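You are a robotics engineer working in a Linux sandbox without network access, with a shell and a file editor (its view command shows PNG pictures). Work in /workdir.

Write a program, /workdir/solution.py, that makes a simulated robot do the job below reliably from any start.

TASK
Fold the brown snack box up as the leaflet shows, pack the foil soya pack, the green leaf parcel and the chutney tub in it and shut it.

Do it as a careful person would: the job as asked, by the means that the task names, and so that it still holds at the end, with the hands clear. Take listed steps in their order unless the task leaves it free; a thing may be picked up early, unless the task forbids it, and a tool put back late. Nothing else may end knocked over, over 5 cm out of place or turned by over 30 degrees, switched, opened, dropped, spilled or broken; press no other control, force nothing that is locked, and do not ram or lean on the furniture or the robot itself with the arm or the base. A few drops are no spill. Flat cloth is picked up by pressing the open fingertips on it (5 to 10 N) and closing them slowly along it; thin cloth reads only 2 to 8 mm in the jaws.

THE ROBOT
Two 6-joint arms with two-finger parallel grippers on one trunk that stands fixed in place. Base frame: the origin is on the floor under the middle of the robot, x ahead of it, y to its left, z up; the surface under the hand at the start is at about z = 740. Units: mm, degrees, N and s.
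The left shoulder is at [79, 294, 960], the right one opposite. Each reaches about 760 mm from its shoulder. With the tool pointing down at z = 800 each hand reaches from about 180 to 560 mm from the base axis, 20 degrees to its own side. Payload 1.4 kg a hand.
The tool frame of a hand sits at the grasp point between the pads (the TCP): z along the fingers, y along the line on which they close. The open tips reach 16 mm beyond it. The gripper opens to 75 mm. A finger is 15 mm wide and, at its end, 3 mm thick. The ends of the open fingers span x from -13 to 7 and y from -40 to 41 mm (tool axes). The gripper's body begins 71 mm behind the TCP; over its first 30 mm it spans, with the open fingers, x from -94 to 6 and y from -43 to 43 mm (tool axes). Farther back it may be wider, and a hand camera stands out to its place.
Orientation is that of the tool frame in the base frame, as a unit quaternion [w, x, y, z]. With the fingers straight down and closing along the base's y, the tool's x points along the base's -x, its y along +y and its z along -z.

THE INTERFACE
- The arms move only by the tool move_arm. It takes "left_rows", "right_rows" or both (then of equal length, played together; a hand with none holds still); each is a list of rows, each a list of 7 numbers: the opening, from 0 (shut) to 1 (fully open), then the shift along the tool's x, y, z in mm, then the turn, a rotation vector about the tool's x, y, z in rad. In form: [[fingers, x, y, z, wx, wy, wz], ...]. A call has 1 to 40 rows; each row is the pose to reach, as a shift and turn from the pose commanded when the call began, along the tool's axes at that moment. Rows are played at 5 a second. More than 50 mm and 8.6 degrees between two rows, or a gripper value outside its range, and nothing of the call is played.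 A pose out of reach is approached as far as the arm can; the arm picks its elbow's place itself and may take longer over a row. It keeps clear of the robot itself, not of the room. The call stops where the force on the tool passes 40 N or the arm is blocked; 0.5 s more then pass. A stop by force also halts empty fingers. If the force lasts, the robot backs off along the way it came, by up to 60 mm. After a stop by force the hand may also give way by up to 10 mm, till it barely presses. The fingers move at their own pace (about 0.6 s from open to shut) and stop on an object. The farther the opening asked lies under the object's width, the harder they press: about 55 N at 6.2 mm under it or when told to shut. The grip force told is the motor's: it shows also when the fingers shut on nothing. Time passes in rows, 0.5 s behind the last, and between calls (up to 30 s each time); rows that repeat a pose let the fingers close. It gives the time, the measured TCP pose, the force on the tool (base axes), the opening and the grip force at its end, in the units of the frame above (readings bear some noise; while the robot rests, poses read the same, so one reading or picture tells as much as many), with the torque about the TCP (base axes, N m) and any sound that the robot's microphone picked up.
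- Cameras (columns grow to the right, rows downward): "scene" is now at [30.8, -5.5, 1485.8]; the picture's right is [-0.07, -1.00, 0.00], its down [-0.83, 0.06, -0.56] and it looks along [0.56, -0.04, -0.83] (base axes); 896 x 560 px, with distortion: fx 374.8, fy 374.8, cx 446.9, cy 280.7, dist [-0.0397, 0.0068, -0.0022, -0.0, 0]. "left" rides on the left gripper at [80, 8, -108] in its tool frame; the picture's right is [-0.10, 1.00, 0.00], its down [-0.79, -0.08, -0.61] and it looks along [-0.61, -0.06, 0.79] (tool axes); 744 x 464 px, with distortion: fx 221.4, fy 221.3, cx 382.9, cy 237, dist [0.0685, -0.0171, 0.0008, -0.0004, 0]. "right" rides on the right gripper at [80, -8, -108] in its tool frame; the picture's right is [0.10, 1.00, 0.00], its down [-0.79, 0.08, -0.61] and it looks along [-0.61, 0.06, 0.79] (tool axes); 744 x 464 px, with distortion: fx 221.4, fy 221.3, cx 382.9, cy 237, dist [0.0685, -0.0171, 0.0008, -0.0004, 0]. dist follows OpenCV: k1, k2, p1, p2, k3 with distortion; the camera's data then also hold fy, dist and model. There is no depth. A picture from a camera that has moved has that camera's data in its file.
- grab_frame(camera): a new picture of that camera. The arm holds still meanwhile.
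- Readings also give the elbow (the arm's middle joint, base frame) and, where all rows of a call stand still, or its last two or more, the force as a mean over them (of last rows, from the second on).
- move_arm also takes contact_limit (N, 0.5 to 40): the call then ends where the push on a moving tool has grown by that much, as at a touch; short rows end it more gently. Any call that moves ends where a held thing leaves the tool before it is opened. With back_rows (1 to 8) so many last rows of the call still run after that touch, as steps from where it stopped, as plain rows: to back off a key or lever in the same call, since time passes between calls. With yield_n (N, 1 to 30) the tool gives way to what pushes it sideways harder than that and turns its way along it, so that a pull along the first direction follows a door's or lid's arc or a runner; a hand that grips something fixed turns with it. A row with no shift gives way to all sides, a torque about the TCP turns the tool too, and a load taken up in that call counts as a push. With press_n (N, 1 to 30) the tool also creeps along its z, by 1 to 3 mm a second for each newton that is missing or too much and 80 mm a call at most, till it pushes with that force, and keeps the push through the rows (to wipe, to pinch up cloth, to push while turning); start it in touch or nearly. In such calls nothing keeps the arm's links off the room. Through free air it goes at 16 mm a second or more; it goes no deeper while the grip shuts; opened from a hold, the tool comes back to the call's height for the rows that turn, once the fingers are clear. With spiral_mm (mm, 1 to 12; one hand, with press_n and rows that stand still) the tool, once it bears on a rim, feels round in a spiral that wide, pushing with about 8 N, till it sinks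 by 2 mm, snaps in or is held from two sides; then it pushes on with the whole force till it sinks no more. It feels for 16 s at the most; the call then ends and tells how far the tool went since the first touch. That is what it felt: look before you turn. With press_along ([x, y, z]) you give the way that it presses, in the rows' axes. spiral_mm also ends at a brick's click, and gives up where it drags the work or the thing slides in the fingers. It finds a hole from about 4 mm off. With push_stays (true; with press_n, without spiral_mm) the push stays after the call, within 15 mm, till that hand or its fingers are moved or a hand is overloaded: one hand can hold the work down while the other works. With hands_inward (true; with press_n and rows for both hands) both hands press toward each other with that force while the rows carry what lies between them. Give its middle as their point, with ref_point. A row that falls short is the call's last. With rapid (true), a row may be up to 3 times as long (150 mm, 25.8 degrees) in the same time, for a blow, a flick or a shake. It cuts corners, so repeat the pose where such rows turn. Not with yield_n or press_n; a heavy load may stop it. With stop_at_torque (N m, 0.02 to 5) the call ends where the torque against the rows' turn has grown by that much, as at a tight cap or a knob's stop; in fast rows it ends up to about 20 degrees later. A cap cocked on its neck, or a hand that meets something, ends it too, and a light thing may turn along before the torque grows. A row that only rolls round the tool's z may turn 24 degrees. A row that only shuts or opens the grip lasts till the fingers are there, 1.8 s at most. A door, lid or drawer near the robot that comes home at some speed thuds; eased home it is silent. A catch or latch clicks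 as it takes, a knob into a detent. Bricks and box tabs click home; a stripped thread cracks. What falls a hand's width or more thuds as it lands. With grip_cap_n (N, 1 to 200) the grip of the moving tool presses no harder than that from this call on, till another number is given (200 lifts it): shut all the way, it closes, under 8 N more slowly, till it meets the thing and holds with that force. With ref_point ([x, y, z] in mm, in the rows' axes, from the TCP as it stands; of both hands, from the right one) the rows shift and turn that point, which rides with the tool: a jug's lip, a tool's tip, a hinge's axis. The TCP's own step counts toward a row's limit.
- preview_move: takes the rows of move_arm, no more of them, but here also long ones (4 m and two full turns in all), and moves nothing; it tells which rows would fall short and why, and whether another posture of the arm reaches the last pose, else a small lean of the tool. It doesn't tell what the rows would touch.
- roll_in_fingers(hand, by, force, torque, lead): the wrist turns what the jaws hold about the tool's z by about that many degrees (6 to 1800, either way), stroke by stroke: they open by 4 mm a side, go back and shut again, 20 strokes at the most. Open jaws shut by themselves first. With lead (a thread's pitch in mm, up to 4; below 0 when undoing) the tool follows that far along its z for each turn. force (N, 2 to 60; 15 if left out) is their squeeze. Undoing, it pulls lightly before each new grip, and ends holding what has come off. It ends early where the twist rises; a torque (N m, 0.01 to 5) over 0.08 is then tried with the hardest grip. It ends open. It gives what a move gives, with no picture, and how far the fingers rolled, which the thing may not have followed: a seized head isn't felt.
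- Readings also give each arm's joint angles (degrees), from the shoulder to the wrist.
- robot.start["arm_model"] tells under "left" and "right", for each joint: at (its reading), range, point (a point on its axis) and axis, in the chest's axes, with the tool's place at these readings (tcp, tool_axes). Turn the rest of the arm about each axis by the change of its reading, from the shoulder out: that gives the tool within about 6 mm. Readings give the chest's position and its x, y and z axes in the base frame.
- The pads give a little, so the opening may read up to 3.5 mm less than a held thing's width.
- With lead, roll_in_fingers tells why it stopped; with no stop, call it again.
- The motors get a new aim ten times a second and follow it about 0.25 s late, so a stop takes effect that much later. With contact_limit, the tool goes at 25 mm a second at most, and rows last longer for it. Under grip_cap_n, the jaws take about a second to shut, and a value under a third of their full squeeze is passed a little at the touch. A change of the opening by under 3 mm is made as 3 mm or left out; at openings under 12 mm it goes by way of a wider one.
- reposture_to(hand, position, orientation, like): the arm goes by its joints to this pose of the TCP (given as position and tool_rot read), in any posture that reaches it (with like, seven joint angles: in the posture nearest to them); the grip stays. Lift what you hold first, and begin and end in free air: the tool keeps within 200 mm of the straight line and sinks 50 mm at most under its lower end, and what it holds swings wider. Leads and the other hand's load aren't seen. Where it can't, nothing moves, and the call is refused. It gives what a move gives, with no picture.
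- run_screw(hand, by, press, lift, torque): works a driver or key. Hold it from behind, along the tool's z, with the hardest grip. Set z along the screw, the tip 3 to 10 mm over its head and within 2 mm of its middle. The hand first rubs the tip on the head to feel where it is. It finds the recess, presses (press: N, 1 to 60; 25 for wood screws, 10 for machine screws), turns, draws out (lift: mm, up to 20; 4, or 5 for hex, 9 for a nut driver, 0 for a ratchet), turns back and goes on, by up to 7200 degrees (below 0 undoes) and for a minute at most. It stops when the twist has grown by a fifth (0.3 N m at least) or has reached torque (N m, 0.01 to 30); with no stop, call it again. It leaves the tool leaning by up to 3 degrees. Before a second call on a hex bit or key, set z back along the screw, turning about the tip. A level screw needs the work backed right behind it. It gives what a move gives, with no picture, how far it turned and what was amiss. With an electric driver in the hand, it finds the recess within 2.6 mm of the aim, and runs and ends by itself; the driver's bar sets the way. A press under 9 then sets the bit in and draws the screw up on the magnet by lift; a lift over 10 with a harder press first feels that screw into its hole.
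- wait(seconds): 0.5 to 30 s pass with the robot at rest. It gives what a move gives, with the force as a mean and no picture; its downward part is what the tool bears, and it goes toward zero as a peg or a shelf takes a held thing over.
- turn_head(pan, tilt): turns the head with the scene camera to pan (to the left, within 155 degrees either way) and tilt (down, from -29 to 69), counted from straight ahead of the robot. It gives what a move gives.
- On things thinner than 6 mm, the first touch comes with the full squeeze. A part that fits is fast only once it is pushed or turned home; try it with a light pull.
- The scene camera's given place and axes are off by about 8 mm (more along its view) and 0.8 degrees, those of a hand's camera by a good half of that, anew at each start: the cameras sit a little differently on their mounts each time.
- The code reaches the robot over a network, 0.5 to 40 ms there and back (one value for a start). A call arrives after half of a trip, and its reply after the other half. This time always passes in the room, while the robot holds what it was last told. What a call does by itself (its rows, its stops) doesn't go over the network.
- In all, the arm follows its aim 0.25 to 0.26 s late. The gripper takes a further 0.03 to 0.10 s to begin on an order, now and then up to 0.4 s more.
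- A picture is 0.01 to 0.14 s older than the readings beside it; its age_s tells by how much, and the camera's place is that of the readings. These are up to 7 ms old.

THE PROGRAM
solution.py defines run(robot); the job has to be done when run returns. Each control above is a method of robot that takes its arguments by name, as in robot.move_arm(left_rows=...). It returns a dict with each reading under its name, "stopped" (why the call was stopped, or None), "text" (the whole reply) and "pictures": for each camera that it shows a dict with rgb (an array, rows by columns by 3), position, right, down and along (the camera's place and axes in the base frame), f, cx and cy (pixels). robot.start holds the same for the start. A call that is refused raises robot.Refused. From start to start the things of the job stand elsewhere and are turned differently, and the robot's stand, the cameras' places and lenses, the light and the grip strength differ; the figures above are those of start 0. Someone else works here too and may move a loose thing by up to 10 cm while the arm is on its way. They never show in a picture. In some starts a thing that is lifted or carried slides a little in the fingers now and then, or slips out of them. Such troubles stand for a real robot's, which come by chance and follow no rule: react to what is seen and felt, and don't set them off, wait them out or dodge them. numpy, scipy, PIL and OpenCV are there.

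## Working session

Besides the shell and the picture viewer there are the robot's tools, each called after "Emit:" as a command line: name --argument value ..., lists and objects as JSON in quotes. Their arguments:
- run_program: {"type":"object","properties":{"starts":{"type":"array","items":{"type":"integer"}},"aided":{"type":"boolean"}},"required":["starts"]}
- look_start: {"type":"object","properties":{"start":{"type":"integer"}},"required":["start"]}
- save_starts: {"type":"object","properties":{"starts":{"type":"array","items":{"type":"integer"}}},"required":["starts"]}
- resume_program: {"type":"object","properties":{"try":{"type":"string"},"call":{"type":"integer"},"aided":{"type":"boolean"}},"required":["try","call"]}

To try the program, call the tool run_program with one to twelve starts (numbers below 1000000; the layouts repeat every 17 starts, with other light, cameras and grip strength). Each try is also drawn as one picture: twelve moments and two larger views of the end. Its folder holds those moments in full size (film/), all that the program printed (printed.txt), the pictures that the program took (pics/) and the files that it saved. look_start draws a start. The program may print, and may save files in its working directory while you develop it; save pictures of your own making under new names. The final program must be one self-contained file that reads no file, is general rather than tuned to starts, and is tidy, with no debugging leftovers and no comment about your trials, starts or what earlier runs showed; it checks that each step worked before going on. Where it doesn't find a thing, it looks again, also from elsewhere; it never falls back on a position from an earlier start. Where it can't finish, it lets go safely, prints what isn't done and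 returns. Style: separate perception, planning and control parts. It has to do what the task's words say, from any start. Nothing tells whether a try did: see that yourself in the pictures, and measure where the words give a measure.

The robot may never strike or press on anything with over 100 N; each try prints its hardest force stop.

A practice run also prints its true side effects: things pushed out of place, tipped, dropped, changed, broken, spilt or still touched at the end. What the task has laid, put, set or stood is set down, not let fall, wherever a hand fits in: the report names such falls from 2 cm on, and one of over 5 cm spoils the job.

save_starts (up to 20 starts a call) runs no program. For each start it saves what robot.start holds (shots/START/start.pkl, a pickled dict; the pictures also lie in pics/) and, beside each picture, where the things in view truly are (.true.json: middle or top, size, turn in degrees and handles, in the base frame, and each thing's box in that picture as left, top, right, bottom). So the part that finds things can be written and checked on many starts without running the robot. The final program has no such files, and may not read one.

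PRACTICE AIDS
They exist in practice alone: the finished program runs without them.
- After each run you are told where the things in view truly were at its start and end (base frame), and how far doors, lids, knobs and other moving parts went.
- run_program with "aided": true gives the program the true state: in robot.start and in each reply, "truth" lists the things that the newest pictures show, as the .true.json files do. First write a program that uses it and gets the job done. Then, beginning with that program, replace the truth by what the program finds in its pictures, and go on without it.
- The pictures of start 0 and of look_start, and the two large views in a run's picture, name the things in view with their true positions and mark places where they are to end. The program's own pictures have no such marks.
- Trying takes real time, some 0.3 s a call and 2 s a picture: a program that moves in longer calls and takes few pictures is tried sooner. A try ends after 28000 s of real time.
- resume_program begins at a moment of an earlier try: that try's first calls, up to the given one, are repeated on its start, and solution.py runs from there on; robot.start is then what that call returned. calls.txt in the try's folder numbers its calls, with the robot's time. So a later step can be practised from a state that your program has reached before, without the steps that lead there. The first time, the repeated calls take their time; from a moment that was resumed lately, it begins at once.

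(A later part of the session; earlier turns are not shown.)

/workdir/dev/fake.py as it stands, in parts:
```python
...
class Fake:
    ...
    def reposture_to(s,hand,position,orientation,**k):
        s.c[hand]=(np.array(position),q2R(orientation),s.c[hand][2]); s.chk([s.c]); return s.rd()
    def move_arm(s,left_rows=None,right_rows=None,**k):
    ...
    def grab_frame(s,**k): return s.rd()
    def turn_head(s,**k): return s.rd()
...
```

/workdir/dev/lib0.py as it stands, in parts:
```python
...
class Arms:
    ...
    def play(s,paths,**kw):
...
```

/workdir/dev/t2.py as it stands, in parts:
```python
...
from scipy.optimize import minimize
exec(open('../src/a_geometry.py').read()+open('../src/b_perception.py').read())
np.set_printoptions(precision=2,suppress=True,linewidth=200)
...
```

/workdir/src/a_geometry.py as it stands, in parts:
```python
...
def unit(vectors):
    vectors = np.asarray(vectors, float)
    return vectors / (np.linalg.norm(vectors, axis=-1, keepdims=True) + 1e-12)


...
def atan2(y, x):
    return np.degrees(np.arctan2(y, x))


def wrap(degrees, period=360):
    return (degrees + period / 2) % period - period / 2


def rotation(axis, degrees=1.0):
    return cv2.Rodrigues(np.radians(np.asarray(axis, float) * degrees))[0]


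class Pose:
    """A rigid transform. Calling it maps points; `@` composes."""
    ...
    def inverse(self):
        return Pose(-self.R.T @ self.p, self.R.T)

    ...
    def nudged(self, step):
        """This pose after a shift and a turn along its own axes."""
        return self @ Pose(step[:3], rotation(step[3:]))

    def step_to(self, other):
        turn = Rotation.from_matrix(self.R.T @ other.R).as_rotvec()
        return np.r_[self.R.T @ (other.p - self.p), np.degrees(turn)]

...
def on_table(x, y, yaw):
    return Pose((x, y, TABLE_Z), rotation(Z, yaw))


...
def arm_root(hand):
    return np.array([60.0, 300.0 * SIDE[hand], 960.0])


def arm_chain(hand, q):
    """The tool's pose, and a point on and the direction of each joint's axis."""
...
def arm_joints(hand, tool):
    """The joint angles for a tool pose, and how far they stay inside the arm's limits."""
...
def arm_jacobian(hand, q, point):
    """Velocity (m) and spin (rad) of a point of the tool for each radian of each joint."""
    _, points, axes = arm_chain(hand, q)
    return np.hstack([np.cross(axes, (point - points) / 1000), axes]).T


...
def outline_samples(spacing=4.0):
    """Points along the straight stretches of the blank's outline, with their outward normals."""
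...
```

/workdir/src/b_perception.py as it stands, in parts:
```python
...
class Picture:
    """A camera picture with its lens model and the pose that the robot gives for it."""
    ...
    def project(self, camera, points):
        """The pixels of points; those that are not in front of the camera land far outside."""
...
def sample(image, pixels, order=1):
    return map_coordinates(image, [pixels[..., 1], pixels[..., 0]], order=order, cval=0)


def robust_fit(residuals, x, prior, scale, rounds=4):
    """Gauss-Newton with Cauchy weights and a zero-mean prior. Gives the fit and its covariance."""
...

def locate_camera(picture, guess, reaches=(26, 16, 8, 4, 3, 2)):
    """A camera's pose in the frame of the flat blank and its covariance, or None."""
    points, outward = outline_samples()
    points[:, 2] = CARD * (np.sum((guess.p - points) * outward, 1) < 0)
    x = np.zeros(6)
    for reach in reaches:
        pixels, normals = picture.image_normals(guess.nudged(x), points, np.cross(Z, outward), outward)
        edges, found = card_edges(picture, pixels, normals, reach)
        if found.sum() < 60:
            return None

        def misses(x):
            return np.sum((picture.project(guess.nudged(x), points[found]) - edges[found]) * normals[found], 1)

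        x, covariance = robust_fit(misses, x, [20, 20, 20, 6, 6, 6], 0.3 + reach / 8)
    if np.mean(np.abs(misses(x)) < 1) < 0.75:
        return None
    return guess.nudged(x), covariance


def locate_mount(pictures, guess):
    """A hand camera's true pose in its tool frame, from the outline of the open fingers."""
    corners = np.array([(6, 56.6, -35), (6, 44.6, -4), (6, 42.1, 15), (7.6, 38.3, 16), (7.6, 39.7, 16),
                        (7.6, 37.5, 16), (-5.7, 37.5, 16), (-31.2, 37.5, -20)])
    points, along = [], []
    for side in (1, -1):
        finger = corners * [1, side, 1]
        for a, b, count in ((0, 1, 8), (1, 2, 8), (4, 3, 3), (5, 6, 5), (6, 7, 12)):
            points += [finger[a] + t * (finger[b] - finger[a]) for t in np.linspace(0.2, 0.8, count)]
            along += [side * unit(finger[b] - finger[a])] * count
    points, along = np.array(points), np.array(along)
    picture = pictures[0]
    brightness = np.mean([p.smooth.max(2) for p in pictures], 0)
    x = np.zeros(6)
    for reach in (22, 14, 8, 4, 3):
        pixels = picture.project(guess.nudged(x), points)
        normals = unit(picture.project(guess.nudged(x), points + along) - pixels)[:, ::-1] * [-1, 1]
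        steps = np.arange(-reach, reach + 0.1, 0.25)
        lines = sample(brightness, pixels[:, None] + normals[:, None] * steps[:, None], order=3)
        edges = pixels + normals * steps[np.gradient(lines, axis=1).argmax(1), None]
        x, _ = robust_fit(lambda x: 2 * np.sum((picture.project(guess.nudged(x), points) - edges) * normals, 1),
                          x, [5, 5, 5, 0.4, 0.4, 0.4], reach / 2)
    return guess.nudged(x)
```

```bash
cd /workdir/src; cat >> b_perception.py <<'E'


class ArmCalibration:
    """Tells where a tool truly is from where its motors read it.

    The model has an offset for each joint, an error of the arm's root, give under the arm's own
    weight and a correction of the camera's mount. It is fitted to views of the flat blank.
    """

    PRIOR = np.r_[[2.5] * 6, 16, 10, 2, 0.4, 1.0, 1.0, 0.7, 6.0, [1.2] * 3, [0.2] * 3]
    SCATTER = np.diag(np.square([0.7, 0.7, 0.7, 0.15, 0.15, 0.15]))

    def __init__(self, hand):
        self.hand = hand
        self.params = np.zeros(len(self.PRIOR))
        self.mount = None
        self.views = []

    def true_pose(self, q, params=None):
        params = self.params if params is None else params
        tool, points, axes = arm_chain(self.hand, q)
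        weight = -np.cross(axes, tool([-25, 0, -100]) - points)[:, 2] / 1000
        tool = arm_chain(self.hand, q + params[:6] + weight * np.repeat(params[12:14], 3))[0]
        root = Pose(arm_root(self.hand))
        return root.nudged(params[6:12]) @ root.inverse() @ tool

    def joints_for(self, tool):
        """The readings at which the tool is truly at this pose."""
        root = Pose(arm_root(self.hand))
        q = arm_joints(self.hand, root @ root.nudged(self.params[6:12]).inverse() @ tool)[0] - self.params[:6]
        read, points, axes = arm_chain(self.hand, q)
        weight = -np.cross(axes, read([-25, 0, -100]) - points)[:, 2] / 1000
        return q - weight * np.repeat(self.params[12:14], 3)

    def camera(self, q, params=None):
        params = self.params if params is None else params
        return self.true_pose(q, params) @ self.mount.nudged(params[14:])

    def add_view(self, q, camera, covariance):
        whitening = np.linalg.inv(np.linalg.cholesky(0.25 * covariance + self.SCATTER))
        self.views.append((q, camera, whitening))

        def misses(params):
            return np.concatenate([w @ seen.step_to(self.camera(at, params)) for at, seen, w in self.views])

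        for scale in (100, 3):
            self.params, _ = robust_fit(misses, self.params, self.PRIOR, scale, rounds=1)


MAP_STEP = 4.0
MAP_X, MAP_Y = np.arange(40, 900, MAP_STEP), np.arange(-800, 640, MAP_STEP)
MAP_POINTS = np.stack(np.meshgrid(MAP_X, MAP_Y, [TABLE_Z], indexing="ij"), -1)[:, :, 0]


def map_cells(points):
    """Rows and columns of points in the map of the table."""
    return (np.asarray(points, float)[..., :2] - [MAP_X[0], MAP_Y[0]]) / MAP_STEP


def match_blank(picture, camera):
    """The rough pose of the flat blank, by matching its shape to a view from above; or None."""
    pixels = picture.project(camera, MAP_POINTS)
    warmth, lit = sample(picture.warmth, pixels), sample(picture.smooth.max(2), pixels) > 45
    card = ((warmth > 0.055) & (warmth < 0.25) & lit).astype(np.float32)
    table = ((warmth < -0.04) & lit).astype(np.float32)
    radius, best = 104, (0.5, None)
    for yaw in range(-180, 180, 3):
        corners = on_table(0, 0, yaw)(np.c_[OUTLINE, np.zeros(len(OUTLINE))])[:, 1::-1] / MAP_STEP + radius
        shape = cv2.fillPoly(np.zeros((2 * radius + 1,) * 2, np.float32), [np.round(corners).astype(np.int32)], 1)
        rim = cv2.dilate(shape, np.ones((11, 11))) - shape
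        inside = cv2.filter2D(card - table, -1, shape / shape.sum(), borderType=cv2.BORDER_CONSTANT)
        around = cv2.filter2D(table - card, -1, rim / rim.sum(), borderType=cv2.BORDER_CONSTANT)
        score = (inside + around) / 2
        row, column = np.unravel_index(score.argmax(), score.shape)
        if score.max() > best[0]:
            best = (score.max(), on_table(MAP_X[row], MAP_Y[column], yaw))
    return best[1]
E
python - <<'E'
s=open('b_perception.py').read()
s=s.replace("(7.6, 37.5, 16), (-5.7, 37.5, 16), (-31.2, 37.5, -20)])","(7.6, 37.5, 16), (-5.7, 37.5, 16), (-31.2, 37.5, -20)]) - [1.5, 0, 0.8]")
s=s.replace("def locate_camera(picture, guess, reaches=(26, 16, 8, 4, 3, 2)):","def locate_camera(picture, guess, prior=(20, 20, 20, 6, 6, 6), reaches=(26, 16, 8, 4, 3, 2)):").replace("x, [20, 20, 20, 6, 6, 6], 0.3","x, prior, 0.3")
open('b_perception.py','w').write(s)
E
cat > c_planning.py <<'E'


# ======================================================================================
# Planning
# ======================================================================================

FINGERS_DOWN = np.diag([-1.0, 1.0, -1.0])
TIP = np.array([0.0, 0.0, TIP_LENGTH])


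def attitude(yaw, lean=0.0, toward=0.0):
    """Fingers down, turned by yaw, with the wrist leaning toward a compass direction.

    At yaw 0 the jaws close along y, the camera is on the -x side and the gripper's body on +x.
    """
    return rotation([-sin(toward), cos(toward), 0], lean) @ rotation(Z, yaw) @ FINGERS_DOWN


class Aim:
    """Where a point of the tool is to be, how the tool stands, its opening and what it exerts there."""

    def __init__(self, place, R, opening=0.0, force=(0, 0, 0), point=TIP, moment=(0, 0, 0)):
        self.place, self.R, self.opening = np.array(place, float), R, opening
        self.force, self.point, self.moment = np.array(force, float), np.array(point, float), np.array(moment, float)

    @property
    def tool(self):
        return Pose(self.place - self.R @ self.point, self.R)

    def but(self, **changes):
        return Aim(**{**vars(self), **changes})

    def shifted(self, shift, **changes):
        return self.but(place=self.place + shift, **changes)

    def relaxed(self, **changes):
        return self.but(force=(0, 0, 0), moment=(0, 0, 0), **changes)

    def backed(self, distance, **changes):
        return self.relaxed().shifted(-distance * self.R[:, 2], **changes)

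    def within(self, frame):
        """This aim, given in a frame, as seen from outside that frame."""
        return Aim(frame(self.place), frame.R @ self.R, self.opening, frame.R @ self.force, self.point,
                   frame.R @ self.moment)

    def toward(self, other, share):
        turn = Pose(R=self.R).step_to(Pose(R=other.R))[3:]
        start = self.tool(other.point)
        return Aim(start + share * (other.place - start), self.R @ rotation(turn, share), other.opening,
                   self.force + share * (other.force - self.force), other.point,
                   self.moment + share * (other.moment - self.moment))


def parking(hand):
    return Aim((230, 430 * SIDE[hand], 964), attitude(25 * SIDE[hand]), JAW_SPAN)


def ball_row(start, end, count):
    return list(np.linspace(np.array(start, float), np.array(end, float), count))


def arm_balls(hand, aim):
    """Balls (centre and radius) that cover the fingers, the gripper, its camera and the arm."""
    balls, half = [], aim.opening / 2
    for side in (-1, 1):
        balls += ball_row([0, side * (half + 1.5), 12, 5], [-8, side * (half + 15), -58, 16], 7)
        balls += ball_row([-20, side * (half + 5), -12, 6], [-75, side * (half + 12), -60, 15], 5)
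        balls.append([-42, side * (half + 14), -58, 16])
    balls += [[x, y, -86, 19] for x in (-12, -44, -76) for y in (-26, 0, 26)]
    balls += ball_row([-44, 0, -120, 34], [-44, 0, -180, 34], 3) + ball_row([0, 0, -125, 10], [70, 0, -120, 10], 4)
    balls = np.array(balls + [[88, 0, -118, 24]])
    balls[:, :3] = aim.tool(balls[:, :3])
    _, (_, shoulder, elbow, knuckle, wrist, _), axes = arm_chain(hand, arm_joints(hand, aim.tool)[0])
    hump = elbow + 55 * unit(np.cross(knuckle - elbow, axes[1]))
    motor = wrist + 45 * unit(np.cross(wrist - knuckle, axes[1]))
    return np.vstack([balls, ball_row([*knuckle, 42], [*motor, 36], 3), ball_row([*hump, 45], [*knuckle, 40], 6),
                      ball_row([*shoulder, 45], [*elbow, 50], 5)])


def gap_between(first, second):
    return np.min(np.linalg.norm(first[:, None, :3] - second[:, :3], axis=2) - first[:, 3:] - second[:, 3])


def plate_gap(balls):
    """The clearance from the plate that the arms stand on."""
    return np.min(np.hypot(np.maximum(balls[:-5, 0] - 150, 0), np.maximum(abs(balls[:-5, 2] - 888) - 10, 0))
                  - balls[:-5, 3])


def plan_views(hand, blank, count, allowed):
    """Varied poses from which a hand's camera sees much of the flat blank's outline."""
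    outline = blank(outline_samples(12.0)[0])
    generator, views = np.random.default_rng(0), []
    for _ in range(4000):
        place = generator.uniform([250, -330, 810], [580, 330, 900])
        aim = Aim(place, attitude(*generator.uniform([-170, 0, 0], [170, 50, 360])), JAW_SPAN)
        q, margin = arm_joints(hand, aim.tool)
        sight = unit(aim.tool.inverse()(outline) - [80, 0, -108])
        seen = (sight @ [-0.61, 0, 0.79] > 0.62) & (sight @ [0.79, 0, 0.61] > -0.1) & (sight[:, 0] < 0.08)
        if margin > 12 and seen.mean() > 0.5 and np.linalg.norm(place - blank([0, -40, 0])) < 330 and allowed(hand, aim):
            views.append((q, aim))
    chosen = views[:1]
    while len(chosen) < min(count, len(views)):
        chosen.append(max(views, key=lambda view: min(np.linalg.norm((view[0] - q) * [3, 1, 1, 1, 1.5, 0.5])
                                                      for q, _ in chosen)))
    return [aim for _, aim in sorted(chosen, key=lambda view: -view[0][5])]
E
cat > d_control.py <<'E'


# ======================================================================================
# Control
# ======================================================================================

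class Stopped(Failed):
    """A move ended before its last row."""


def read_pose(reply, hand):
    w, x, y, z = reply[hand + "_tool_rot"]
    return Pose(reply[hand + "_position"], Rotation.from_quat([x, y, z, w]).as_matrix())


class Arm:
    """Turns aims into commands for one soft arm, allowing for its calibration, friction and load."""

    FRICTION = np.array([0.25, 0.75, 0.6, 0.35, 0.35, 0.3])  # degrees by which each joint trails
    GIVE = np.array([0.06, 0.06, 0.06, 0.1, 0.1, 0.1])  # bending that the motors do not read

    def __init__(self, hand, reply):
        self.hand = hand
        self.calibration = ArmCalibration(hand)
        self.command = read_pose(reply, hand)
        self.drift, self.trim = np.zeros(6), np.zeros(6)
        self.read(reply)
        self.aim = Aim(self.command(TIP), self.command.R, self.width)

    def read(self, reply):
        self.q = arm_joints(self.hand, read_pose(reply, self.hand))[0]
        self.width = float(reply[self.hand + "_gripper_width"])
        self.force = np.array(reply[self.hand + "_ft_force"], float)

    @property
    def strain(self):
        """How far each joint is held back from its command by something other than friction."""
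        strain = arm_joints(self.hand, self.command)[0] - self.q
        return strain - np.clip(strain, -self.FRICTION, self.FRICTION)

    @property
    def pose(self):
        return self.calibration.true_pose(self.q - self.GIVE * self.strain)

    def push(self, point=TIP):
        """The force that the tool exerts at a point of its own, from the strain of the joints."""
        weights = 1 / (self.FRICTION * JOINT_STIFFNESS)
        levers = arm_jacobian(self.hand, self.q, arm_chain(self.hand, self.q)[0](point))[:3].T
        torques = np.radians(self.strain) * JOINT_STIFFNESS
        return np.linalg.lstsq(levers * weights[:, None], torques * weights, rcond=None)[0]

    def commands(self, path):
        """The poses to command so that the tool follows a path of aims."""
        poses, before = [], self.calibration.joints_for(self.aim.tool)
        for aim in path:
            q = self.calibration.joints_for(aim.tool)
            self.drift = np.clip(self.drift + (q - before) / 0.3, -1, 1)
            levers = arm_jacobian(self.hand, q, arm_chain(self.hand, q)[0](aim.point))
            strain = np.degrees(levers.T @ np.r_[aim.force, aim.moment] / JOINT_STIFFNESS)
            poses.append(arm_chain(self.hand, q + strain * (1 + self.GIVE) + self.drift * self.FRICTION + self.trim)[0])
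            before, self.aim = q, aim
        return poses

    def rows(self, path):
        poses = self.commands(path)
        steps = [self.command.step_to(pose) for pose in poses]
        self.command = poses[-1]
        return [[float(np.clip(aim.opening / JAW_SPAN, 0, 1)), *step[:3].tolist(), *np.radians(step[3:]).tolist()]
                for aim, step in zip(path, steps)]

    def miss(self):
        """The shift that would bring the aimed point of the tool to its place."""
        return self.aim.place - self.pose(self.aim.point)

    def correct(self):
        error = np.clip(self.calibration.joints_for(self.aim.tool) - self.q, -1.5, 1.5)
        self.drift = np.clip(self.drift + error / 0.3, -1, 1)
        self.trim = np.clip(self.trim + error, -2, 2)


class Arms:
    """Moves both arms through aims."""

    def __init__(self, robot):
        self.robot = robot
        self.arm = {hand: Arm(hand, robot.start) for hand in HANDS}
        self.heard = []

    def __getitem__(self, hand):
        return self.arm[hand]

    def note(self, reply):
        for arm in self.arm.values():
            arm.read(reply)
        self.heard += [str(value) for key, value in reply.items() if "sound" in key or "heard" in key]
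        return reply

    def jump(self, hand, aim):
        """Go by the joints through free air; this also sets the command anew."""
        arm = self[hand]
        arm.trim = np.zeros(6)
        pose = arm_chain(hand, arm.calibration.joints_for(aim.tool))[0]
        x, y, z, w = Rotation.from_matrix(pose.R).as_quat().tolist()
        self.note(self.robot.reposture_to(hand=hand, position=pose.p.tolist(), orientation=[w, x, y, z]))
        arm.command, arm.aim = pose, aim.but(opening=arm.aim.opening)

    def move(self, routes, step=25.0, turn=6.0, hold=0, **options):
        """Lead each hand through its list of aims; the hands reach their n-th aims together."""
        paths = {hand: [self[hand].aim] for hand in routes}
        for leg in zip(*routes.values()):
            pairs = [(paths[hand][-1], aim) for hand, aim in zip(routes, leg)]
            count = 1
            for start, end in pairs:
                change = start.tool.step_to(end.tool)
                load = np.linalg.norm((end.force - start.force) / [2.5, 2.5, 6]) + np.linalg.norm(end.moment - start.moment)
                count = max(count, np.linalg.norm(change[:3]) / step + load, np.linalg.norm(change[3:]) / turn + load)
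            count = int(np.ceil(count))
            for path, (start, end) in zip(paths.values(), pairs):
                path += [start.toward(end, (k + 1) / count) for k in range(count)]
        paths = {hand: path[1:] + path[-1:] * hold for hand, path in paths.items()}
        for first in range(0, len(next(iter(paths.values()))), 40):
            rows = {hand + "_rows": self[hand].rows(path[first:first + 40]) for hand, path in paths.items()}
            reply = self.note(self.robot.move_arm(**rows, **options))
            trouble = reply["stopped"] or next((key for key in reply if "out of reach" in key), None)
            if trouble:
                for hand in paths:
                    arm = self[hand]
                    arm.command, arm.drift, arm.trim = read_pose(reply, hand), np.zeros(6), np.zeros(6)
                    arm.aim = Aim(arm.pose(TIP), arm.pose.R, arm.aim.opening)
                raise Stopped(trouble)

    def go(self, hand, *aims, **options):
        self.move({hand: aims}, **options)

    def settle(self, *hands, tolerance=1.2):
        """In free air, work off what is left between the aims and the true poses."""
        for _ in range(4):
            off = [hand for hand in hands if np.linalg.norm(self[hand].miss()) > tolerance]
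            if not off:
                return
            for hand in off:
                self[hand].correct()
            self.move({hand: [self[hand].aim] for hand in off})

    def picture(self, camera):
        return Picture(self.robot.grab_frame(camera=camera)["pictures"][camera])
E
cat > e_job.py <<'E'


# ======================================================================================
# The job
# ======================================================================================

class Job:
    def __init__(self, robot):
        self.arms = Arms(robot)
        self.scene = None
        self.box = None

    def allowed(self, hand, aim):
        balls = arm_balls(hand, aim)
        return plate_gap(balls) > 35 and np.min(balls[:, 2] - balls[:, 3]) > TABLE_Z + 50 and np.max(balls[:,0]+balls[:,3]-.5*(balls[:,2]-740))<self.box.p[0]+130

    def find_blank(self):
        picture = self.arms.picture("scene")
        camera = self.scene or picture.given
        self.box = match_blank(picture, camera)
        found = locate_camera(picture, self.box.inverse() @ camera, (8, 8, 8, 0.8, 0.8, 1.5), (10, 6, 4, 2, 2))
        self.scene = self.box @ found[0]

    def calibrate(self, hand, count):
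        arm = self.arms[hand]
        shots = []
        for aim in plan_views(hand, self.box, count, self.allowed):
            self.arms.go(hand, aim, step=40, turn=7.5, hold=1)
            shots.append((arm.q, self.arms.picture(hand)))
        self.arms.go(hand, parking(hand), step=40, turn=7.5)
        calibration = arm.calibration
        calibration.mount = locate_mount([picture for _, picture in shots],
                                         arm_chain(hand, shots[0][0])[0].inverse() @ shots[0][1].given)
        calibration.views = []
        for q, picture in shots:
            found = locate_camera(picture, self.box.inverse() @ calibration.camera(q))
            if found:
                calibration.add_view(q, self.box @ found[0], found[1])
E
cd ../dev; cat > dbg.py <<'E'


import pickle,base64,zlib,traceback,time
np.set_printoptions(precision=1,suppress=True,linewidth=200)
SH={'right side':'RS','left side':'LS','right front ear':'RFE','left front ear':'LFE','right back ear':'RBE','left back ear':'LBE','front wall':'FW','wall top':'WT','inner wall':'IW','back wall':'BW','lid':'LID','right lid wing':'RW','left lid wing':'LW','lid flap':'FL'}
class Spy:
    def __init__(s,r,n=0):
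        s.r=r;s.start=r.start;s.Refused=r.Refused;s.n=n;s.T={};s.fresh={};s.log=[];s.job=None;s.see(r.start);s.f=open('log.txt','w')
    def see(s,r):
        for t in r.get('truth',[]):
            k=t['name'].replace('brown snack box ','');k=SH.get(k,k);s.T[k]=t;s.fresh[k]=s.n
    def __getattr__(s,k):
        def f(**kw):
            r=getattr(s.r,k)(**kw);s.n+=1;s.see(r)
            for a,v in r.items():
                if not a.startswith(('left_','right_','chest','head','left joints','right joints')) and a not in('text','t','truth','pictures') and v: say('!',a,v)
            s.log.append((s.n,k,{a:v for a,v in r.items() if a not in('pictures','text')}))
            return r
        return f
def say(*a,quiet=False):
    t=' '.join(f'{x:.1f}' if isinstance(x,float) else str(x) for x in (SPY.n,)+a)
    print(t,file=SPY.f,flush=True)
def ang(k): return SPY.T[k]['now'] if k in SPY.T else float('nan')
def angs(*ks): return ' '.join(f"{k}={ang(k):.0f}{'' if SPY.fresh.get(k)==SPY.n else '?'}" for k in (ks or SH.values()) if ks or abs(ang(k))>.9)
def tbox():
    b=SPY.T['brown snack box'];return on_table(*b['centre'][:2],b['yaw']+180)
def tr(*a):
    b=SPY.T.get('brown snack box');say(*a,b and (b['centre'],wrap(b['yaw']+180),b['tilt']),angs())
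def enc(o):
    if isinstance(o,Spy): return ('@spy',)
    if isinstance(o,np.ndarray): return o
    if type(o).__name__ in globals() and hasattr(o,'__dict__'): return ('@obj',type(o).__name__,enc(vars(o)))
    if isinstance(o,dict): return {k:enc(v) for k,v in o.items()}
    if type(o) in(list,tuple): return type(o)(enc(v) for v in o)
    return o
def dec(o):
    if type(o) is tuple and o and isinstance(o[0],str):
        if o[0]=='@spy': return SPY
        if o[0]=='@obj': x=object.__new__(globals()[o[1]]);x.__dict__.update(dec(o[2]));return x
    if isinstance(o,dict): return {k:dec(v) for k,v in o.items()}
    if type(o) in(list,tuple): return type(o)(dec(v) for v in o)
    return o
def mark(name):
    pickle.dump((SPY.n,enc(SPY.job),SPY.T),open(f'state_{name}.pkl','wb'));say('mark',name)
def run(robot):
    global SPY
    if STATE:
        n,j,T=pickle.loads(zlib.decompress(base64.b64decode(STATE)));SPY=Spy(robot,n);SPY.T={**T,**SPY.T};job=dec(j)
    else: SPY=Spy(robot);job=Job(SPY)
    SPY.job=job
    try: experiment(job)
    except Exception: say(traceback.format_exc()[-900:])
    pickle.dump(SPY.log,open('log.pkl','wb'));tr('end')
E
cat > build.py <<'E'
import sys,glob,base64,zlib,pickle,os
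# build.py experiment.py [try mark]
os.chdir('/workdir')
s=''.join(open(f).read() for f in sorted(glob.glob('src/?_*.py')))
if len(sys.argv)>1:
    st=None
    if len(sys.argv)>2:
        d=glob.glob(f'runs/{sys.argv[2]}*')[0];b=open(f'{d}/state_{sys.argv[3]}.pkl','rb').read();st=base64.b64encode(zlib.compress(b));print(d,'call',pickle.loads(b)[0])
    s+=open('dev/dbg.py').read()+f'\nSTATE={st!r}\n'+open('dev/'+sys.argv[1]).read()
compile(s,'solution.py','exec');open('solution.py','w').write(s)
E
cat > S.py <<'E'
import glob,pickle,json,sys,time
exec(compile(''.join(open(f).read() for f in sorted(glob.glob('/workdir/src/?_*.py'))),'/workdir/solution.py','exec'))
from PIL import Image
np.set_printoptions(precision=1,suppress=True,linewidth=200)
def loadpic(path):
    c=json.load(open(path+'.json'));c['rgb']=np.array(Image.open(path+'.png').convert('RGB'));return Picture(c)
E
cat > t3.py <<'E'
from S import *
# max inward lean of a pinch on each side
for x,y in((330,-60),(380,-60),(380,0),(440,-60),(440,0)):
  for th in(-30,0,15,30):
    B=on_table(x,y,th);o=[]
    for sd in(1,-1):
      for h in HANDS:
        for yaw in(90,-90):
            m=-1
            for lean in range(0,75,5):
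                a=Aim([sd*(86.7-20*sin(lean)),0,20*cos(lean)],attitude(yaw,-sd*lean)).within(B)
                if arm_joints(h,a.tool)[1]<6 or plate_gap(arm_balls(h,a))<10: break
                m=lean
            o.append(m)
    print(x,y,th,'far L',o[:2],'R',o[2:4],'near L',o[4:6],'R',o[6:])
t=time.time();p=loadpic('../runs/012_start1/pics/004_scene');b=match_blank(p,p.given);print(b.p,b.yaw,time.time()-t)
t=time.time();print(len(plan_views('left',b,10,lambda h,a:plate_gap(arm_balls(h,a))>35)),time.time()-t)
E
python t3.py
```

```text
330 -60 -30 far L [70, -1] R [70, -1] near L [-1, 25] R [60, -1]
330 -60 0 far L [-1, -1] R [65, -1] near L [-1, 30] R [40, -1]
330 -60 15 far L [-1, -1] R [55, 60] near L [-1, 35] R [40, -1]
330 -60 30 far L [-1, 70] R [55, 60] near L [-1, 45] R [40, 40]
380 -60 -30 far L [-1, -1] R [70, -1] near L [20, 20] R [45, -1]
380 -60 0 far L [-1, -1] R [70, -1] near L [-1, 20] R [35, -1]
380 -60 15 far L [-1, -1] R [70, 65] near L [-1, 15] R [30, 35]
380 -60 30 far L [-1, -1] R [65, 65] near L [-1, 10] R [30, 35]
380 0 -30 far L [70, -1] R [70, -1] near L [30, 25] R [40, -1]
380 0 0 far L [-1, -1] R [-1, -1] near L [-1, 30] R [30, -1]
380 0 15 far L [-1, -1] R [-1, 70] near L [-1, 30] R [25, -1]
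380 0 30 far L [-1, 70] R [-1, 70] near L [-1, 40] R [25, 30]
440 -60 -30 far L [-1, -1] R [-1, -1] near L [15, 10] R [30, -1]
440 -60 0 far L [-1, -1] R [-1, -1] near L [-1, 5] R [25, -1]
440 -60 15 far L [-1, -1] R [-1, -1] near L [-1, -1] R [25, 25]
440 -60 30 far L [-1, -1] R [-1, -1] near L [-1, -1] R [25, 25]
440 0 -30 far L [-1, -1] R [-1, -1] near L [20, 20] R [15, -1]
440 0 0 far L [-1, -1] R [-1, -1] near L [-1, 20] R [20, -1]
440 0 15 far L [-1, -1] R [-1, -1] near L [-1, 15] R [20, -1]
440 0 30 far L [-1, -1] R [-1, -1] near L [-1, 15] R [20, 20]
[336. -56. 740.] -3.0000000000000004 0.984764575958252
10 0.4514193534851074
```

```bash
cd /workdir/dev; cat > x1.py <<'E'
def experiment(job):
    A=job.arms
    for h in HANDS: A.jump(h,parking(h))
    A.note(A.robot.turn_head(pan=0,tilt=60))
    job.find_blank(); say(job.box.p,job.box.yaw); tr()
    job.G=job.box@tbox().inverse()
    for h in HANDS:
        job.calibrate(h,10); c=A[h].calibration; say(h,len(c.views),c.params)
        say(np.std([s.step_to(c.camera(q)) for q,s,w in c.views],0))
    mark('cal')
    for h,yaw in(('left',-40),('right',40)):
        for u,v in((0,0),(50,80)):
            a=Aim((u,v,3),attitude(yaw)).within(job.box)
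            A.go(h,a.backed(60),a.backed(10));m=A[h].miss();A.settle(h);say(m,A[h].miss(),A[h].trim)
            for F in(4,10,25):
                A.go(h,a.but(force=(0,0,-F)),step=6,hold=1);say(F,A[h].miss(),A[h].force,A[h].push())
            A.go(h,a,a.backed(60),step=10)
        A.go(h,parking(h))
E
python build.py x1.py
```

```text
(no output)
```

Emit:
run_program --starts '[16]' --aided true

```text
start 16: the program ran to its end; ended at 42 s after 32 calls; force stops 0; side effects: none; picture: runs/014_start16/film.png
truly, at the start (base frame, mm): brown snack box middle [333.0, -147.0, 741.0], turned -175.0 degrees; foil soya pack middle [468.0, 297.0, 750.0], turned -61.0 degrees; brown snack box inside top [333.0, -149.0, 743.0], turned -175.0 degrees; green leaf parcel middle [433.0, 158.0, 750.0], turned -174.0 degrees; chutney tub middle [271.0, 195.0, 750.0], turned -94.0 degrees; brown snack box inner wall middle [319.0, 30.0, 741.0], turned to 0.0 degrees (shut 90.0, open 0.0); brown snack box wall top middle [321.0, 1.0, 741.0], turned to -0.0 degrees (shut 90.0, open 0.0); brown snack box right front ear middle [211.0, -39.0, 741.0], turned to -0.0 degrees (shut 90.0, open 0.0); brown snack box right side middle [220.0, -156.0, 741.0], turned to 0.0 degrees (shut 90.0, open 0.0); brown snack box front wall middle [323.0, -29.0, 741.0], turned to -0.0 degrees (shut 90.0, open 0.0); brown snack box left front ear middle [436.0, -21.0, 741.0], turned to -0.0 degrees (shut 90.0, open 0.0); brown snack box right back ear middle [230.0, -273.0, 741.0], turned to 0.0 degrees (shut 90.0, open 0.0); brown snack box back wall middle [342.0, -265.0, 741.0], turned to -0.0 degrees (shut 90.0, open 0.0); brown snack box left side middle [446.0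, -138.0, 741.0], turned to 0.0 degrees (shut 90.0, open 0.0); brown snack box left back ear middle [455.0, -255.0, 741.0], turned to 0.0 degrees (shut 90.0, open 0.0); brown snack box right lid wing middle [249.0, -389.0, 741.0], turned to 0.0 degrees (shut 90.0, open 0.0)
truly, at the end (base frame, mm): brown snack box middle [333.0, -147.0, 741.0], turned -175.0 degrees; foil soya pack middle [468.0, 297.0, 750.0], turned -61.0 degrees; brown snack box inside top [333.0, -149.0, 743.0], turned -175.0 degrees; green leaf parcel middle [433.0, 158.0, 750.0], turned -174.0 degrees; chutney tub middle [271.0, 195.0, 750.0], turned -94.0 degrees; brown snack box inner wall middle [319.0, 30.0, 741.0], turned to 0.0 degrees (shut 90.0, open 0.0); brown snack box wall top middle [321.0, 1.0, 741.0], turned to -0.0 degrees (shut 90.0, open 0.0); brown snack box front wall middle [323.0, -29.0, 741.0], turned to -0.0 degrees (shut 90.0, open 0.0); brown snack box right front ear middle [211.0, -39.0, 741.0], turned to -0.0 degrees (shut 90.0, open 0.0); brown snack box left front ear middle [436.0, -21.0, 741.0], turned to -0.0 degrees (shut 90.0, open 0.0); brown snack box right side middle [220.0, -156.0, 741.0], turned to 0.0 degrees (shut 90.0, open 0.0); brown snack box left side middle [446.0, -138.0, 741.0], turned to 0.0 degrees (shut 90.0, open 0.0); brown snack box back wall middle [342.0, -265.0, 741.0], turned to -0.0 degrees (shut 90.0, open 0.0); brown snack box right back ear middle [230.0, -273.0, 741.0], turned to 0.0 degrees (shut 90.0, open 0.0); brown snack box left back ear middle [455.0, -255.0, 741.0], turned to 0.0 degrees (shut 90.0, open 0.0); leaflet middle [693.0, -129.0, 873.0], turned -77.0 degrees
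truly, parts that move: brown snack box inner wall turns from 90 (shut) to 0 (open) degrees: 0 at the start, 0 to 0 on the way, 0 at the end; brown snack box wall top turns from 90 (shut) to 0 (open) degrees: -0 at the start, -0 to -0 on the way, -0 at the end; brown snack box right front ear turns from 90 (shut) to 0 (open) degrees: -0 at the start, -0 to -0 on the way, -0 at the end; brown snack box right side turns from 90 (shut) to 0 (open) degrees: 0 at the start, 0 to 0 on the way, 0 at the end; brown snack box front wall turns from 90 (shut) to 0 (open) degrees: -0 at the start, -0 to -0 on the way, -0 at the end; brown snack box left front ear turns from 90 (shut) to 0 (open) degrees: -0 at the start, -0 to -0 on the way, -0 at the end; brown snack box right back ear turns from 90 (shut) to 0 (open) degrees: 0 at the start, 0 to 0 on the way, 0 at the end; brown snack box back wall turns from 90 (shut) to 0 (open) degrees: -0 at the start, -0 to -0 on the way, -0 at the end
```

```bash
cd /workdir; cat > dev/L <<'E'
#!/bin/bash
d=$(ls -d /workdir/runs/* | sort | tail -1); echo $d; cat $d/log.txt
E
chmod +x dev/L; bash dev/L; tail -2 runs/014*/calls.txt; head -2 runs/014*/calls.txt
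```

```text
/workdir/runs/014_start16
4 [ 332. -132.  740.] 6.0
4 ([333.0, -147.0, 741.0], 5.0, 0) 
25 left 10 [-1.5  0.1  0.4  0.6 -0.7  1.6 -7.1 10.1 -0.1  0.2 -0.5  0.2  0.5  3.2 -0.5  0.4  0.1  0.1  0.1  0.1]
25 [0.3 0.5 0.4 0.1 0.1 0.1]
31 lution.py", line 724, in experiment
    job.calibrate(h,10); c=A[h].calibration; say(h,len(c.views),c.params)
    ~~~~~~~~~~~~~^^^^^^
  File "solution.py", line 651, in calibrate
    self.arms.go(hand, aim, step=40, turn=7.5, hold=1)
    ~~~~~~~~~~~~^^^^^^^^^^^^^^^^^^^^^^^^^^^^^^^^^^^^^^
  File "solution.py", line 610, in go
    self.move({hand: aims}, **options)
    ~~~~~~~~~^^^^^^^^^^^^^^^^^^^^^^^^^
  File "solution.py", line 600, in move
    reply = self.note(self.robot.move_arm(**rows, **options))
                      ~~~~~~~~~~~~~~~~~~~^^^^^^^^^^^^^^^^^^^
  File "solution.py", line 675, in f
    r=getattr(s.r,k)(**kw);s.n+=1;s.see(r)
           ~~~~~~~~~~~~^^
Refused: row 1 steps farther than a row can; nothing moved

31 end ([333.0, -147.0, 741.0], 5.0, 0) 
30 41.5 s move_arm
31 41.5 s grab_frame
1 1.5 s reposture_to
2 3.1 s reposture_to
```

```bash
cd /workdir/src; python - <<'E'
s=open('d_control.py').read()
a=s.index("    def rows(self, path):");b=s.index("    def miss(self):")
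s=s[:a]+'''    def rows(self, commands):
        steps = [(opening, self.command.step_to(pose)) for pose, opening in commands]
        self.command = commands[-1][0]
        return [[float(np.clip(opening / JAW_SPAN, 0, 1)), *step[:3].tolist(), *np.radians(step[3:]).tolist()]
                for opening, step in steps]

'''+s[b:]
a=s.index("    def move(self");b=s.index("    def go(self")
s=s[:a]+'''    def play(self, paths, **options):
        """Play paths of aims, one row for each aim or more where a row would be too long."""
        poses = {hand: [self[hand].command] + self[hand].commands(path) for hand, path in paths.items()}
        commands = {hand: [] for hand in paths}
        for k in range(len(next(iter(paths.values())))):
            steps = {hand: poses[hand][k].step_to(poses[hand][k + 1]) for hand in paths}
            parts = 1 + int(max(max(np.linalg.norm(s[:3]) / 47, np.linalg.norm(s[3:]) / 8.2) for s in steps.values()))
            for hand, step in steps.items():
                commands[hand] += [(poses[hand][k].nudged(step * (part + 1) / parts), paths[hand][k].opening)
                                   for part in range(parts)]
        for first in range(0, len(next(iter(commands.values()))), 40):
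            rows = {hand + "_rows": self[hand].rows(commands[hand][first:first + 40]) for hand in paths}
            reply = self.note(self.robot.move_arm(**rows, **options))
            trouble = reply["stopped"] or next((key for key in reply if "out of reach" in key), None)
            if trouble:
                for hand in paths:
                    arm = self[hand]
                    arm.command, arm.drift, arm.trim = read_pose(reply, hand), np.zeros(6), np.zeros(6)
                    arm.aim = Aim(arm.pose(TIP), arm.pose.R, arm.aim.opening)
                raise Stopped(trouble)

    def move(self, routes, step=25.0, turn=6.0, hold=0, **options):
        """Lead each hand through its list of aims; the hands reach their n-th aims together."""
        paths = {hand: [self[hand].aim] for hand in routes}
        for leg in zip(*routes.values()):
            pairs = [(paths[hand][-1], aim) for hand, aim in zip(routes, leg)]
            count = 1
            for start, end in pairs:
                change = start.tool.step_to(end.tool)
                load = np.linalg.norm((end.force - start.force) / [2.5, 2.5, 6])
                count = max(count, np.linalg.norm(change[:3]) / step + load, np.linalg.norm(change[3:]) / turn + load)
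            count = int(np.ceil(count))
            for path, (start, end) in zip(paths.values(), pairs):
                path += [start.toward(end, (k + 1) / count) for k in range(count)]
        self.play({hand: path[1:] + path[-1:] * hold for hand, path in paths.items()}, **options)

    def swing(self, hand, aim):
        """Go to an aim through free air, with all joints turning evenly."""
        arm = self[hand]
        arm.trim = np.zeros(6)
        self.play({hand: plan_swing(hand, arm.aim, aim)})

'''+s[b:]
open('d_control.py','w').write(s)
s=open('c_planning.py').read()
s=s.replace("def plan_views(",'''def plan_swing(hand, start, end):
    """A path on which all joints turn evenly, lifted where it would sag below a straight line."""
    first, last = arm_joints(hand, start.tool)[0], arm_joints(hand, end.tool)[0]
    count = 2 + int(np.max(np.abs(last - first) / [5, 5, 6, 8, 8, 8]))
    path = []
    for share in np.arange(1, count) / count:
        tool = arm_chain(hand, first + share * (last - first))[0]
        sag = max(0, (1 - share) * start.tool.p[2] + share * end.tool.p[2] - tool.p[2])
        path.append(Aim(tool(TIP) + sag * Z, tool.R, end.opening))
    return path + [end]


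def plan_views(''')
open('c_planning.py','w').write(s)
s=open('e_job.py').read()
s=s.replace("self.arms.go(hand, aim, step=40, turn=7.5, hold=1)","self.arms.swing(hand, aim)").replace("self.arms.go(hand, parking(hand), step=40, turn=7.5)","self.arms.swing(hand, parking(hand))")
open('e_job.py','w').write(s)
E
cd ../dev; cat >> x1.py <<'E'
    mark('touch')
    side(job,'right',1,65)
def side(job,h,sd,top):
    A=job.arms;arm=A[h];K='LS' if sd>0 else 'RS'
    def aim(d,lean,w,F,z=3,g=None,mid=False):
        R=attitude(90,-sd*lean); e=np.sign(R[0,1])*-sd
        a=Aim((sd*(SIDE_U-d),0,z),R,w if g is None else g,(0,0,-F),(0,e*(w/2+1.5),16))
        if mid: a=a.but(place=a.tool(TIP),point=TIP)
        return a.within(B)
    def rep(*t):
        st=np.radians(arm.strain)*JOINT_STIFFNESS;zt=B.R.T@arm.pose.R[:,2]
        say(*t,'lean',sd*atan2(zt[0],-zt[2]),'miss',B.R.T@arm.miss(),'w',arm.width,'F',arm.force,'tau',st[3:].round(2).tolist(),angs(K),SPY.T['brown snack box']['centre'])
    for k in range(4):
        B=job.G@tbox(); a0=ang(K); d=min(68-52.3*cos(a0),30)
        a=aim(d,-2.5,75,0,mid=True)
        (A.swing if k==0 else A.go)(h,a.backed(52*sin(a0)+12));A.settle(h)
        A.go(h,a,aim(d,-2.5,75,22,mid=True),step=10)
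        w=d-1.5+53*cos(a0)
        A.go(h,aim(d,-2.5,w,22,g=0,mid=True),hold=3,grip_cap_n=12);rep('shut')
        for lean in np.arange(8,min(top,48)+1,8):
            s=min(1,sin(a0)+d/52*sin(lean));wp=min(arm.width,d*cos(lean)+52*np.sqrt(1-s*s))
            A.go(h,aim(d,lean,wp,25,g=0),turn=2.5,step=8);rep(lean,wp)
            if arm.width<12: break
        if arm.width<12: break
        A.go(h,arm.aim.but(opening=75),hold=1); A.go(h,arm.aim.relaxed(),arm.aim.backed(35),step=10);rep('rel')
    mark('pinch')
    A.picture('scene');A.picture(h)
E
python build.py x1.py
```

```text
(no output)
```

Emit:
run_program --starts '[16]' --aided true

```text
start 16: the program ran to its end; ended at 155 s after 96 calls; force stops 0; side effects: snack box is still touched; picture: runs/015_start16/film.png
truly, at the start (base frame, mm): brown snack box middle [333.0, -147.0, 741.0], turned -175.0 degrees; foil soya pack middle [468.0, 297.0, 750.0], turned -61.0 degrees; brown snack box inside top [333.0, -149.0, 743.0], turned -175.0 degrees; green leaf parcel middle [433.0, 158.0, 750.0], turned -174.0 degrees; chutney tub middle [271.0, 195.0, 750.0], turned -94.0 degrees; brown snack box inner wall middle [319.0, 30.0, 741.0], turned to 0.0 degrees (shut 90.0, open 0.0); brown snack box wall top middle [321.0, 1.0, 741.0], turned to -0.0 degrees (shut 90.0, open 0.0); brown snack box right front ear middle [211.0, -39.0, 741.0], turned to -0.0 degrees (shut 90.0, open 0.0); brown snack box right side middle [220.0, -156.0, 741.0], turned to 0.0 degrees (shut 90.0, open 0.0); brown snack box front wall middle [323.0, -29.0, 741.0], turned to -0.0 degrees (shut 90.0, open 0.0); brown snack box left front ear middle [436.0, -21.0, 741.0], turned to -0.0 degrees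 (shut 90.0, open 0.0); brown snack box right back ear middle [230.0, -273.0, 741.0], turned to 0.0 degrees (shut 90.0, open 0.0); brown snack box back wall middle [342.0, -265.0, 741.0], turned to -0.0 degrees (shut 90.0, open 0.0); brown snack box left side middle [446.0, -138.0, 741.0], turned to 0.0 degrees (shut 90.0, open 0.0); brown snack box left back ear middle [455.0, -255.0, 741.0], turned to 0.0 degrees (shut 90.0, open 0.0); brown snack box right lid wing middle [249.0, -389.0, 741.0], turned to 0.0 degrees (shut 90.0, open 0.0)
truly, at the end (base frame, mm): brown snack box middle [336.0, -146.0, 741.0], turned -176.0 degrees; foil soya pack middle [468.0, 297.0, 750.0], turned -61.0 degrees; brown snack box inside top [336.0, -148.0, 743.0], turned -176.0 degrees; green leaf parcel middle [433.0, 158.0, 750.0], turned -174.0 degrees; chutney tub middle [271.0, 195.0, 750.0], turned -94.0 degrees; brown snack box left side middle [449.0, -137.0, 744.0], turned to 5.3 degrees (shut 90.0, open 0.0); brown snack box left back ear middle [458.0, -255.0, 744.0], turned to 0.0 degrees (shut 90.0, open 0.0); brown snack box left front ear middle [440.0, -20.0, 744.0], turned to 0.0 degrees (shut 90.0, open 0.0); brown snack box back wall middle [345.0, -264.0, 742.0], turned to 0.0 degrees (shut 90.0, open 0.0); brown snack box front wall middle [327.0, -28.0, 742.0], turned to 0.0 degrees (shut 90.0, open 0.0); brown snack box wall top middle [325.0, 2.0, 742.0], turned to -0.0 degrees (shut 90.0, open 0.0); brown snack box right side middle [223.0, -154.0, 742.0], turned to 0.0 degrees (shut 90.0, open 0.0); brown snack box inner wall middle [323.0, 31.0, 742.0], turned to -0.0 degrees (shut 90.0, open 0.0); brown snack box right back ear middle [232.0, -271.0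, 742.0], turned to 0.0 degrees (shut 90.0, open 0.0); brown snack box right front ear middle [215.0, -37.0, 742.0], turned to 0.0 degrees (shut 90.0, open 0.0); brown snack box left lid wing middle [456.0, -372.0, 742.0], turned to 0.0 degrees (shut 90.0, open 0.0)
truly, parts that move: brown snack box inner wall turns from 90 (shut) to 0 (open) degrees: 0 at the start, 0 to 0 on the way, -0 at the end; brown snack box wall top turns from 90 (shut) to 0 (open) degrees: -0 at the start, -0 to -0 on the way, -0 at the end; brown snack box right front ear turns from 90 (shut) to 0 (open) degrees: -0 at the start, -0 to -0 on the way, 0 at the end; brown snack box right side turns from 90 (shut) to 0 (open) degrees: 0 at the start, 0 to 0 on the way, 0 at the end; brown snack box front wall turns from 90 (shut) to 0 (open) degrees: -0 at the start, -0 to -0 on the way, 0 at the end; brown snack box left front ear turns from 90 (shut) to 0 (open) degrees: -0 at the start, -0 to -0 on the way, 0 at the end; brown snack box right back ear turns from 90 (shut) to 0 (open) degrees: 0 at the start, 0 to 0 on the way, 0 at the end; brown snack box back wall turns from 90 (shut) to 0 (open) degrees: -0 at the start, -0 to -0 on the way, 0 at the end
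```

```bash
bash /workdir/dev/L
```

```text
/workdir/runs/015_start16
4 [ 332. -132.  740.] 6.0
4 ([333.0, -147.0, 741.0], 5.0, 0) 
25 left 10 [-1.5  0.1  0.5  0.5 -0.7  1.4 -7.3  9.7 -0.6  0.2 -0.6  0.2  0.4  5.2 -0.2  0.6 -0.1  0.1  0.   0. ]
25 [0.4 0.6 0.5 0.1 0.1 0.1]
46 right 10 [ 2.3 -0.1  0.5 -2.8  3.9  3.2 -5.7  9.3  1.1  0.2 -0.6  0.4  0.6  3.4  0.7  0.8 -0.2  0.3 -0.3 -0.2]
46 [0.3 1.2 0.5 0.2 0.2 0.2]
46 mark cal
51 [ 18.3 -23.8   0.7] [ 17.5 -26.1   5.4] [-0.1  1.3 -2.   1.3 -0.1  0.2]
52 4 [ 17.3 -25.5  -0.4] [-2.2  2.7  5.8] [-0.4  0.3 -3.4]
53 10 [ 17.9 -25.7  -0.8] [ 1.  -1.7 13.5] [-0.9  0.8 -5.9]
54 25 [ 17.5 -25.3  -1.1] [ 0.2  0.5 27.7] [ -1.    0.9 -22.2]
60 [-0.8  0.8  2.2] [ 0.2 -0.5  3.4] [ 0.1  0.6 -0.5  0.1  0.1 -0.1]
61 4 [ 0.8 -2.  -0.1] [ 0.2 -1.   7.5] [ 0.1 -0.3 -5. ]
62 10 [ 0.7 -1.9 -0.5] [ 3.4 -3.  12.6] [ -0.2  -0.2 -10.3]
63 25 [ 2.1 -2.3 -0.4] [-0.4  0.8 28.2] [ -0.3  -0.1 -25.2]
70 [2.5 0.8 0.6] [-5.2 -3.4 -3.7] [-0.2  0.1 -1.   0.3  0.2  0.1]
71 4 [-6.1 -3.4 -0.2] [0.  0.6 4.8] [-0.2 -0.1 -2.2]
72 10 [-5.6 -3.2 -0.5] [-2.1 -1.2 10.3] [ 0.1  0.1 -7.5]
73 25 [-5.1 -2.5 -1.2] [-1.  -0.5 26.4] [  0.5   0.3 -23. ]
79 [-4.6 -0.7 -3.9] [ 1.  -0.1  1.1] [ 0.1 -0.1  0.1  0.1  0.3 -0.1]
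80 4 [ 2.2  0.7 -0.6] [-0.9 -0.4  6.7] [-0.1  0.  -3.6]
81 10 [ 2.3  1.1 -1. ] [-0.3  0.  13.3] [-0.1  0.2 -9.5]
82 25 [ 2.6  2.3 -2. ] [-1.2  0.4 29.2] [ -0.1   0.3 -25.1]
84 mark touch
91 shut lean -2.4 miss [ 0.1 -0.6 -1.3] w 65.9 F [ 3.1  0.8 21.2] tau [-0.87, -0.59, -0.03] LS=0 [334.0, -147.0, 741.0]
92 8 65.9 lean 8.3 miss [-0.3 -0.7 -1. ] w 65.2 F [ 3.   0.8 23.7] tau [-0.69, -0.62, 0.02] LS=14 [334.0, -147.0, 741.0]
93 16 65.2 lean 14.3 miss [13.9 -0.2  4.2] w 23.0 F [-1.7  0.1 22.6] tau [0.0, -0.76, 0.06] LS=5 [335.0, -146.0, 741.0]
94 24 23.0 lean 23.2 miss [5.2 0.6 4.4] w 0.0 F [ 1.7  1.8 20.2] tau [1.18, -1.23, 0.33] LS=5 [336.0, -146.0, 741.0]
94 mark pinch
96 end ([336.0, -146.0, 741.0], 4.0, 0) LS=5
```

```bash
cd /workdir/dev; cat > x2.py <<'E'
def experiment(job):
    A=job.arms
    for h in ('right',):
        arm=A[h];A.swing(h,Aim((40,0,70),attitude(60)).within(job.box))
        q0=arm_joints(h,arm.command)[0]
        def to(d,n=1):
            r=A.note(A.robot.move_arm(**{h+'_rows':arm.rows([(arm_chain(h,q0+d)[0],0)]*n)}));say(d,n,(arm.q-q0-d).round(2).tolist())
        to(0);to(0,10)
        for d in(2,4,4.3,4.6,4.9,4.9,4.6,4.3,4,3.7,3.4,3.1,2.8,2.5,2.5,0): to(d)
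        to(0,10);to(4,5)
E
python build.py x2.py 015 touch
```

```text
runs/015_start16 call 84
```

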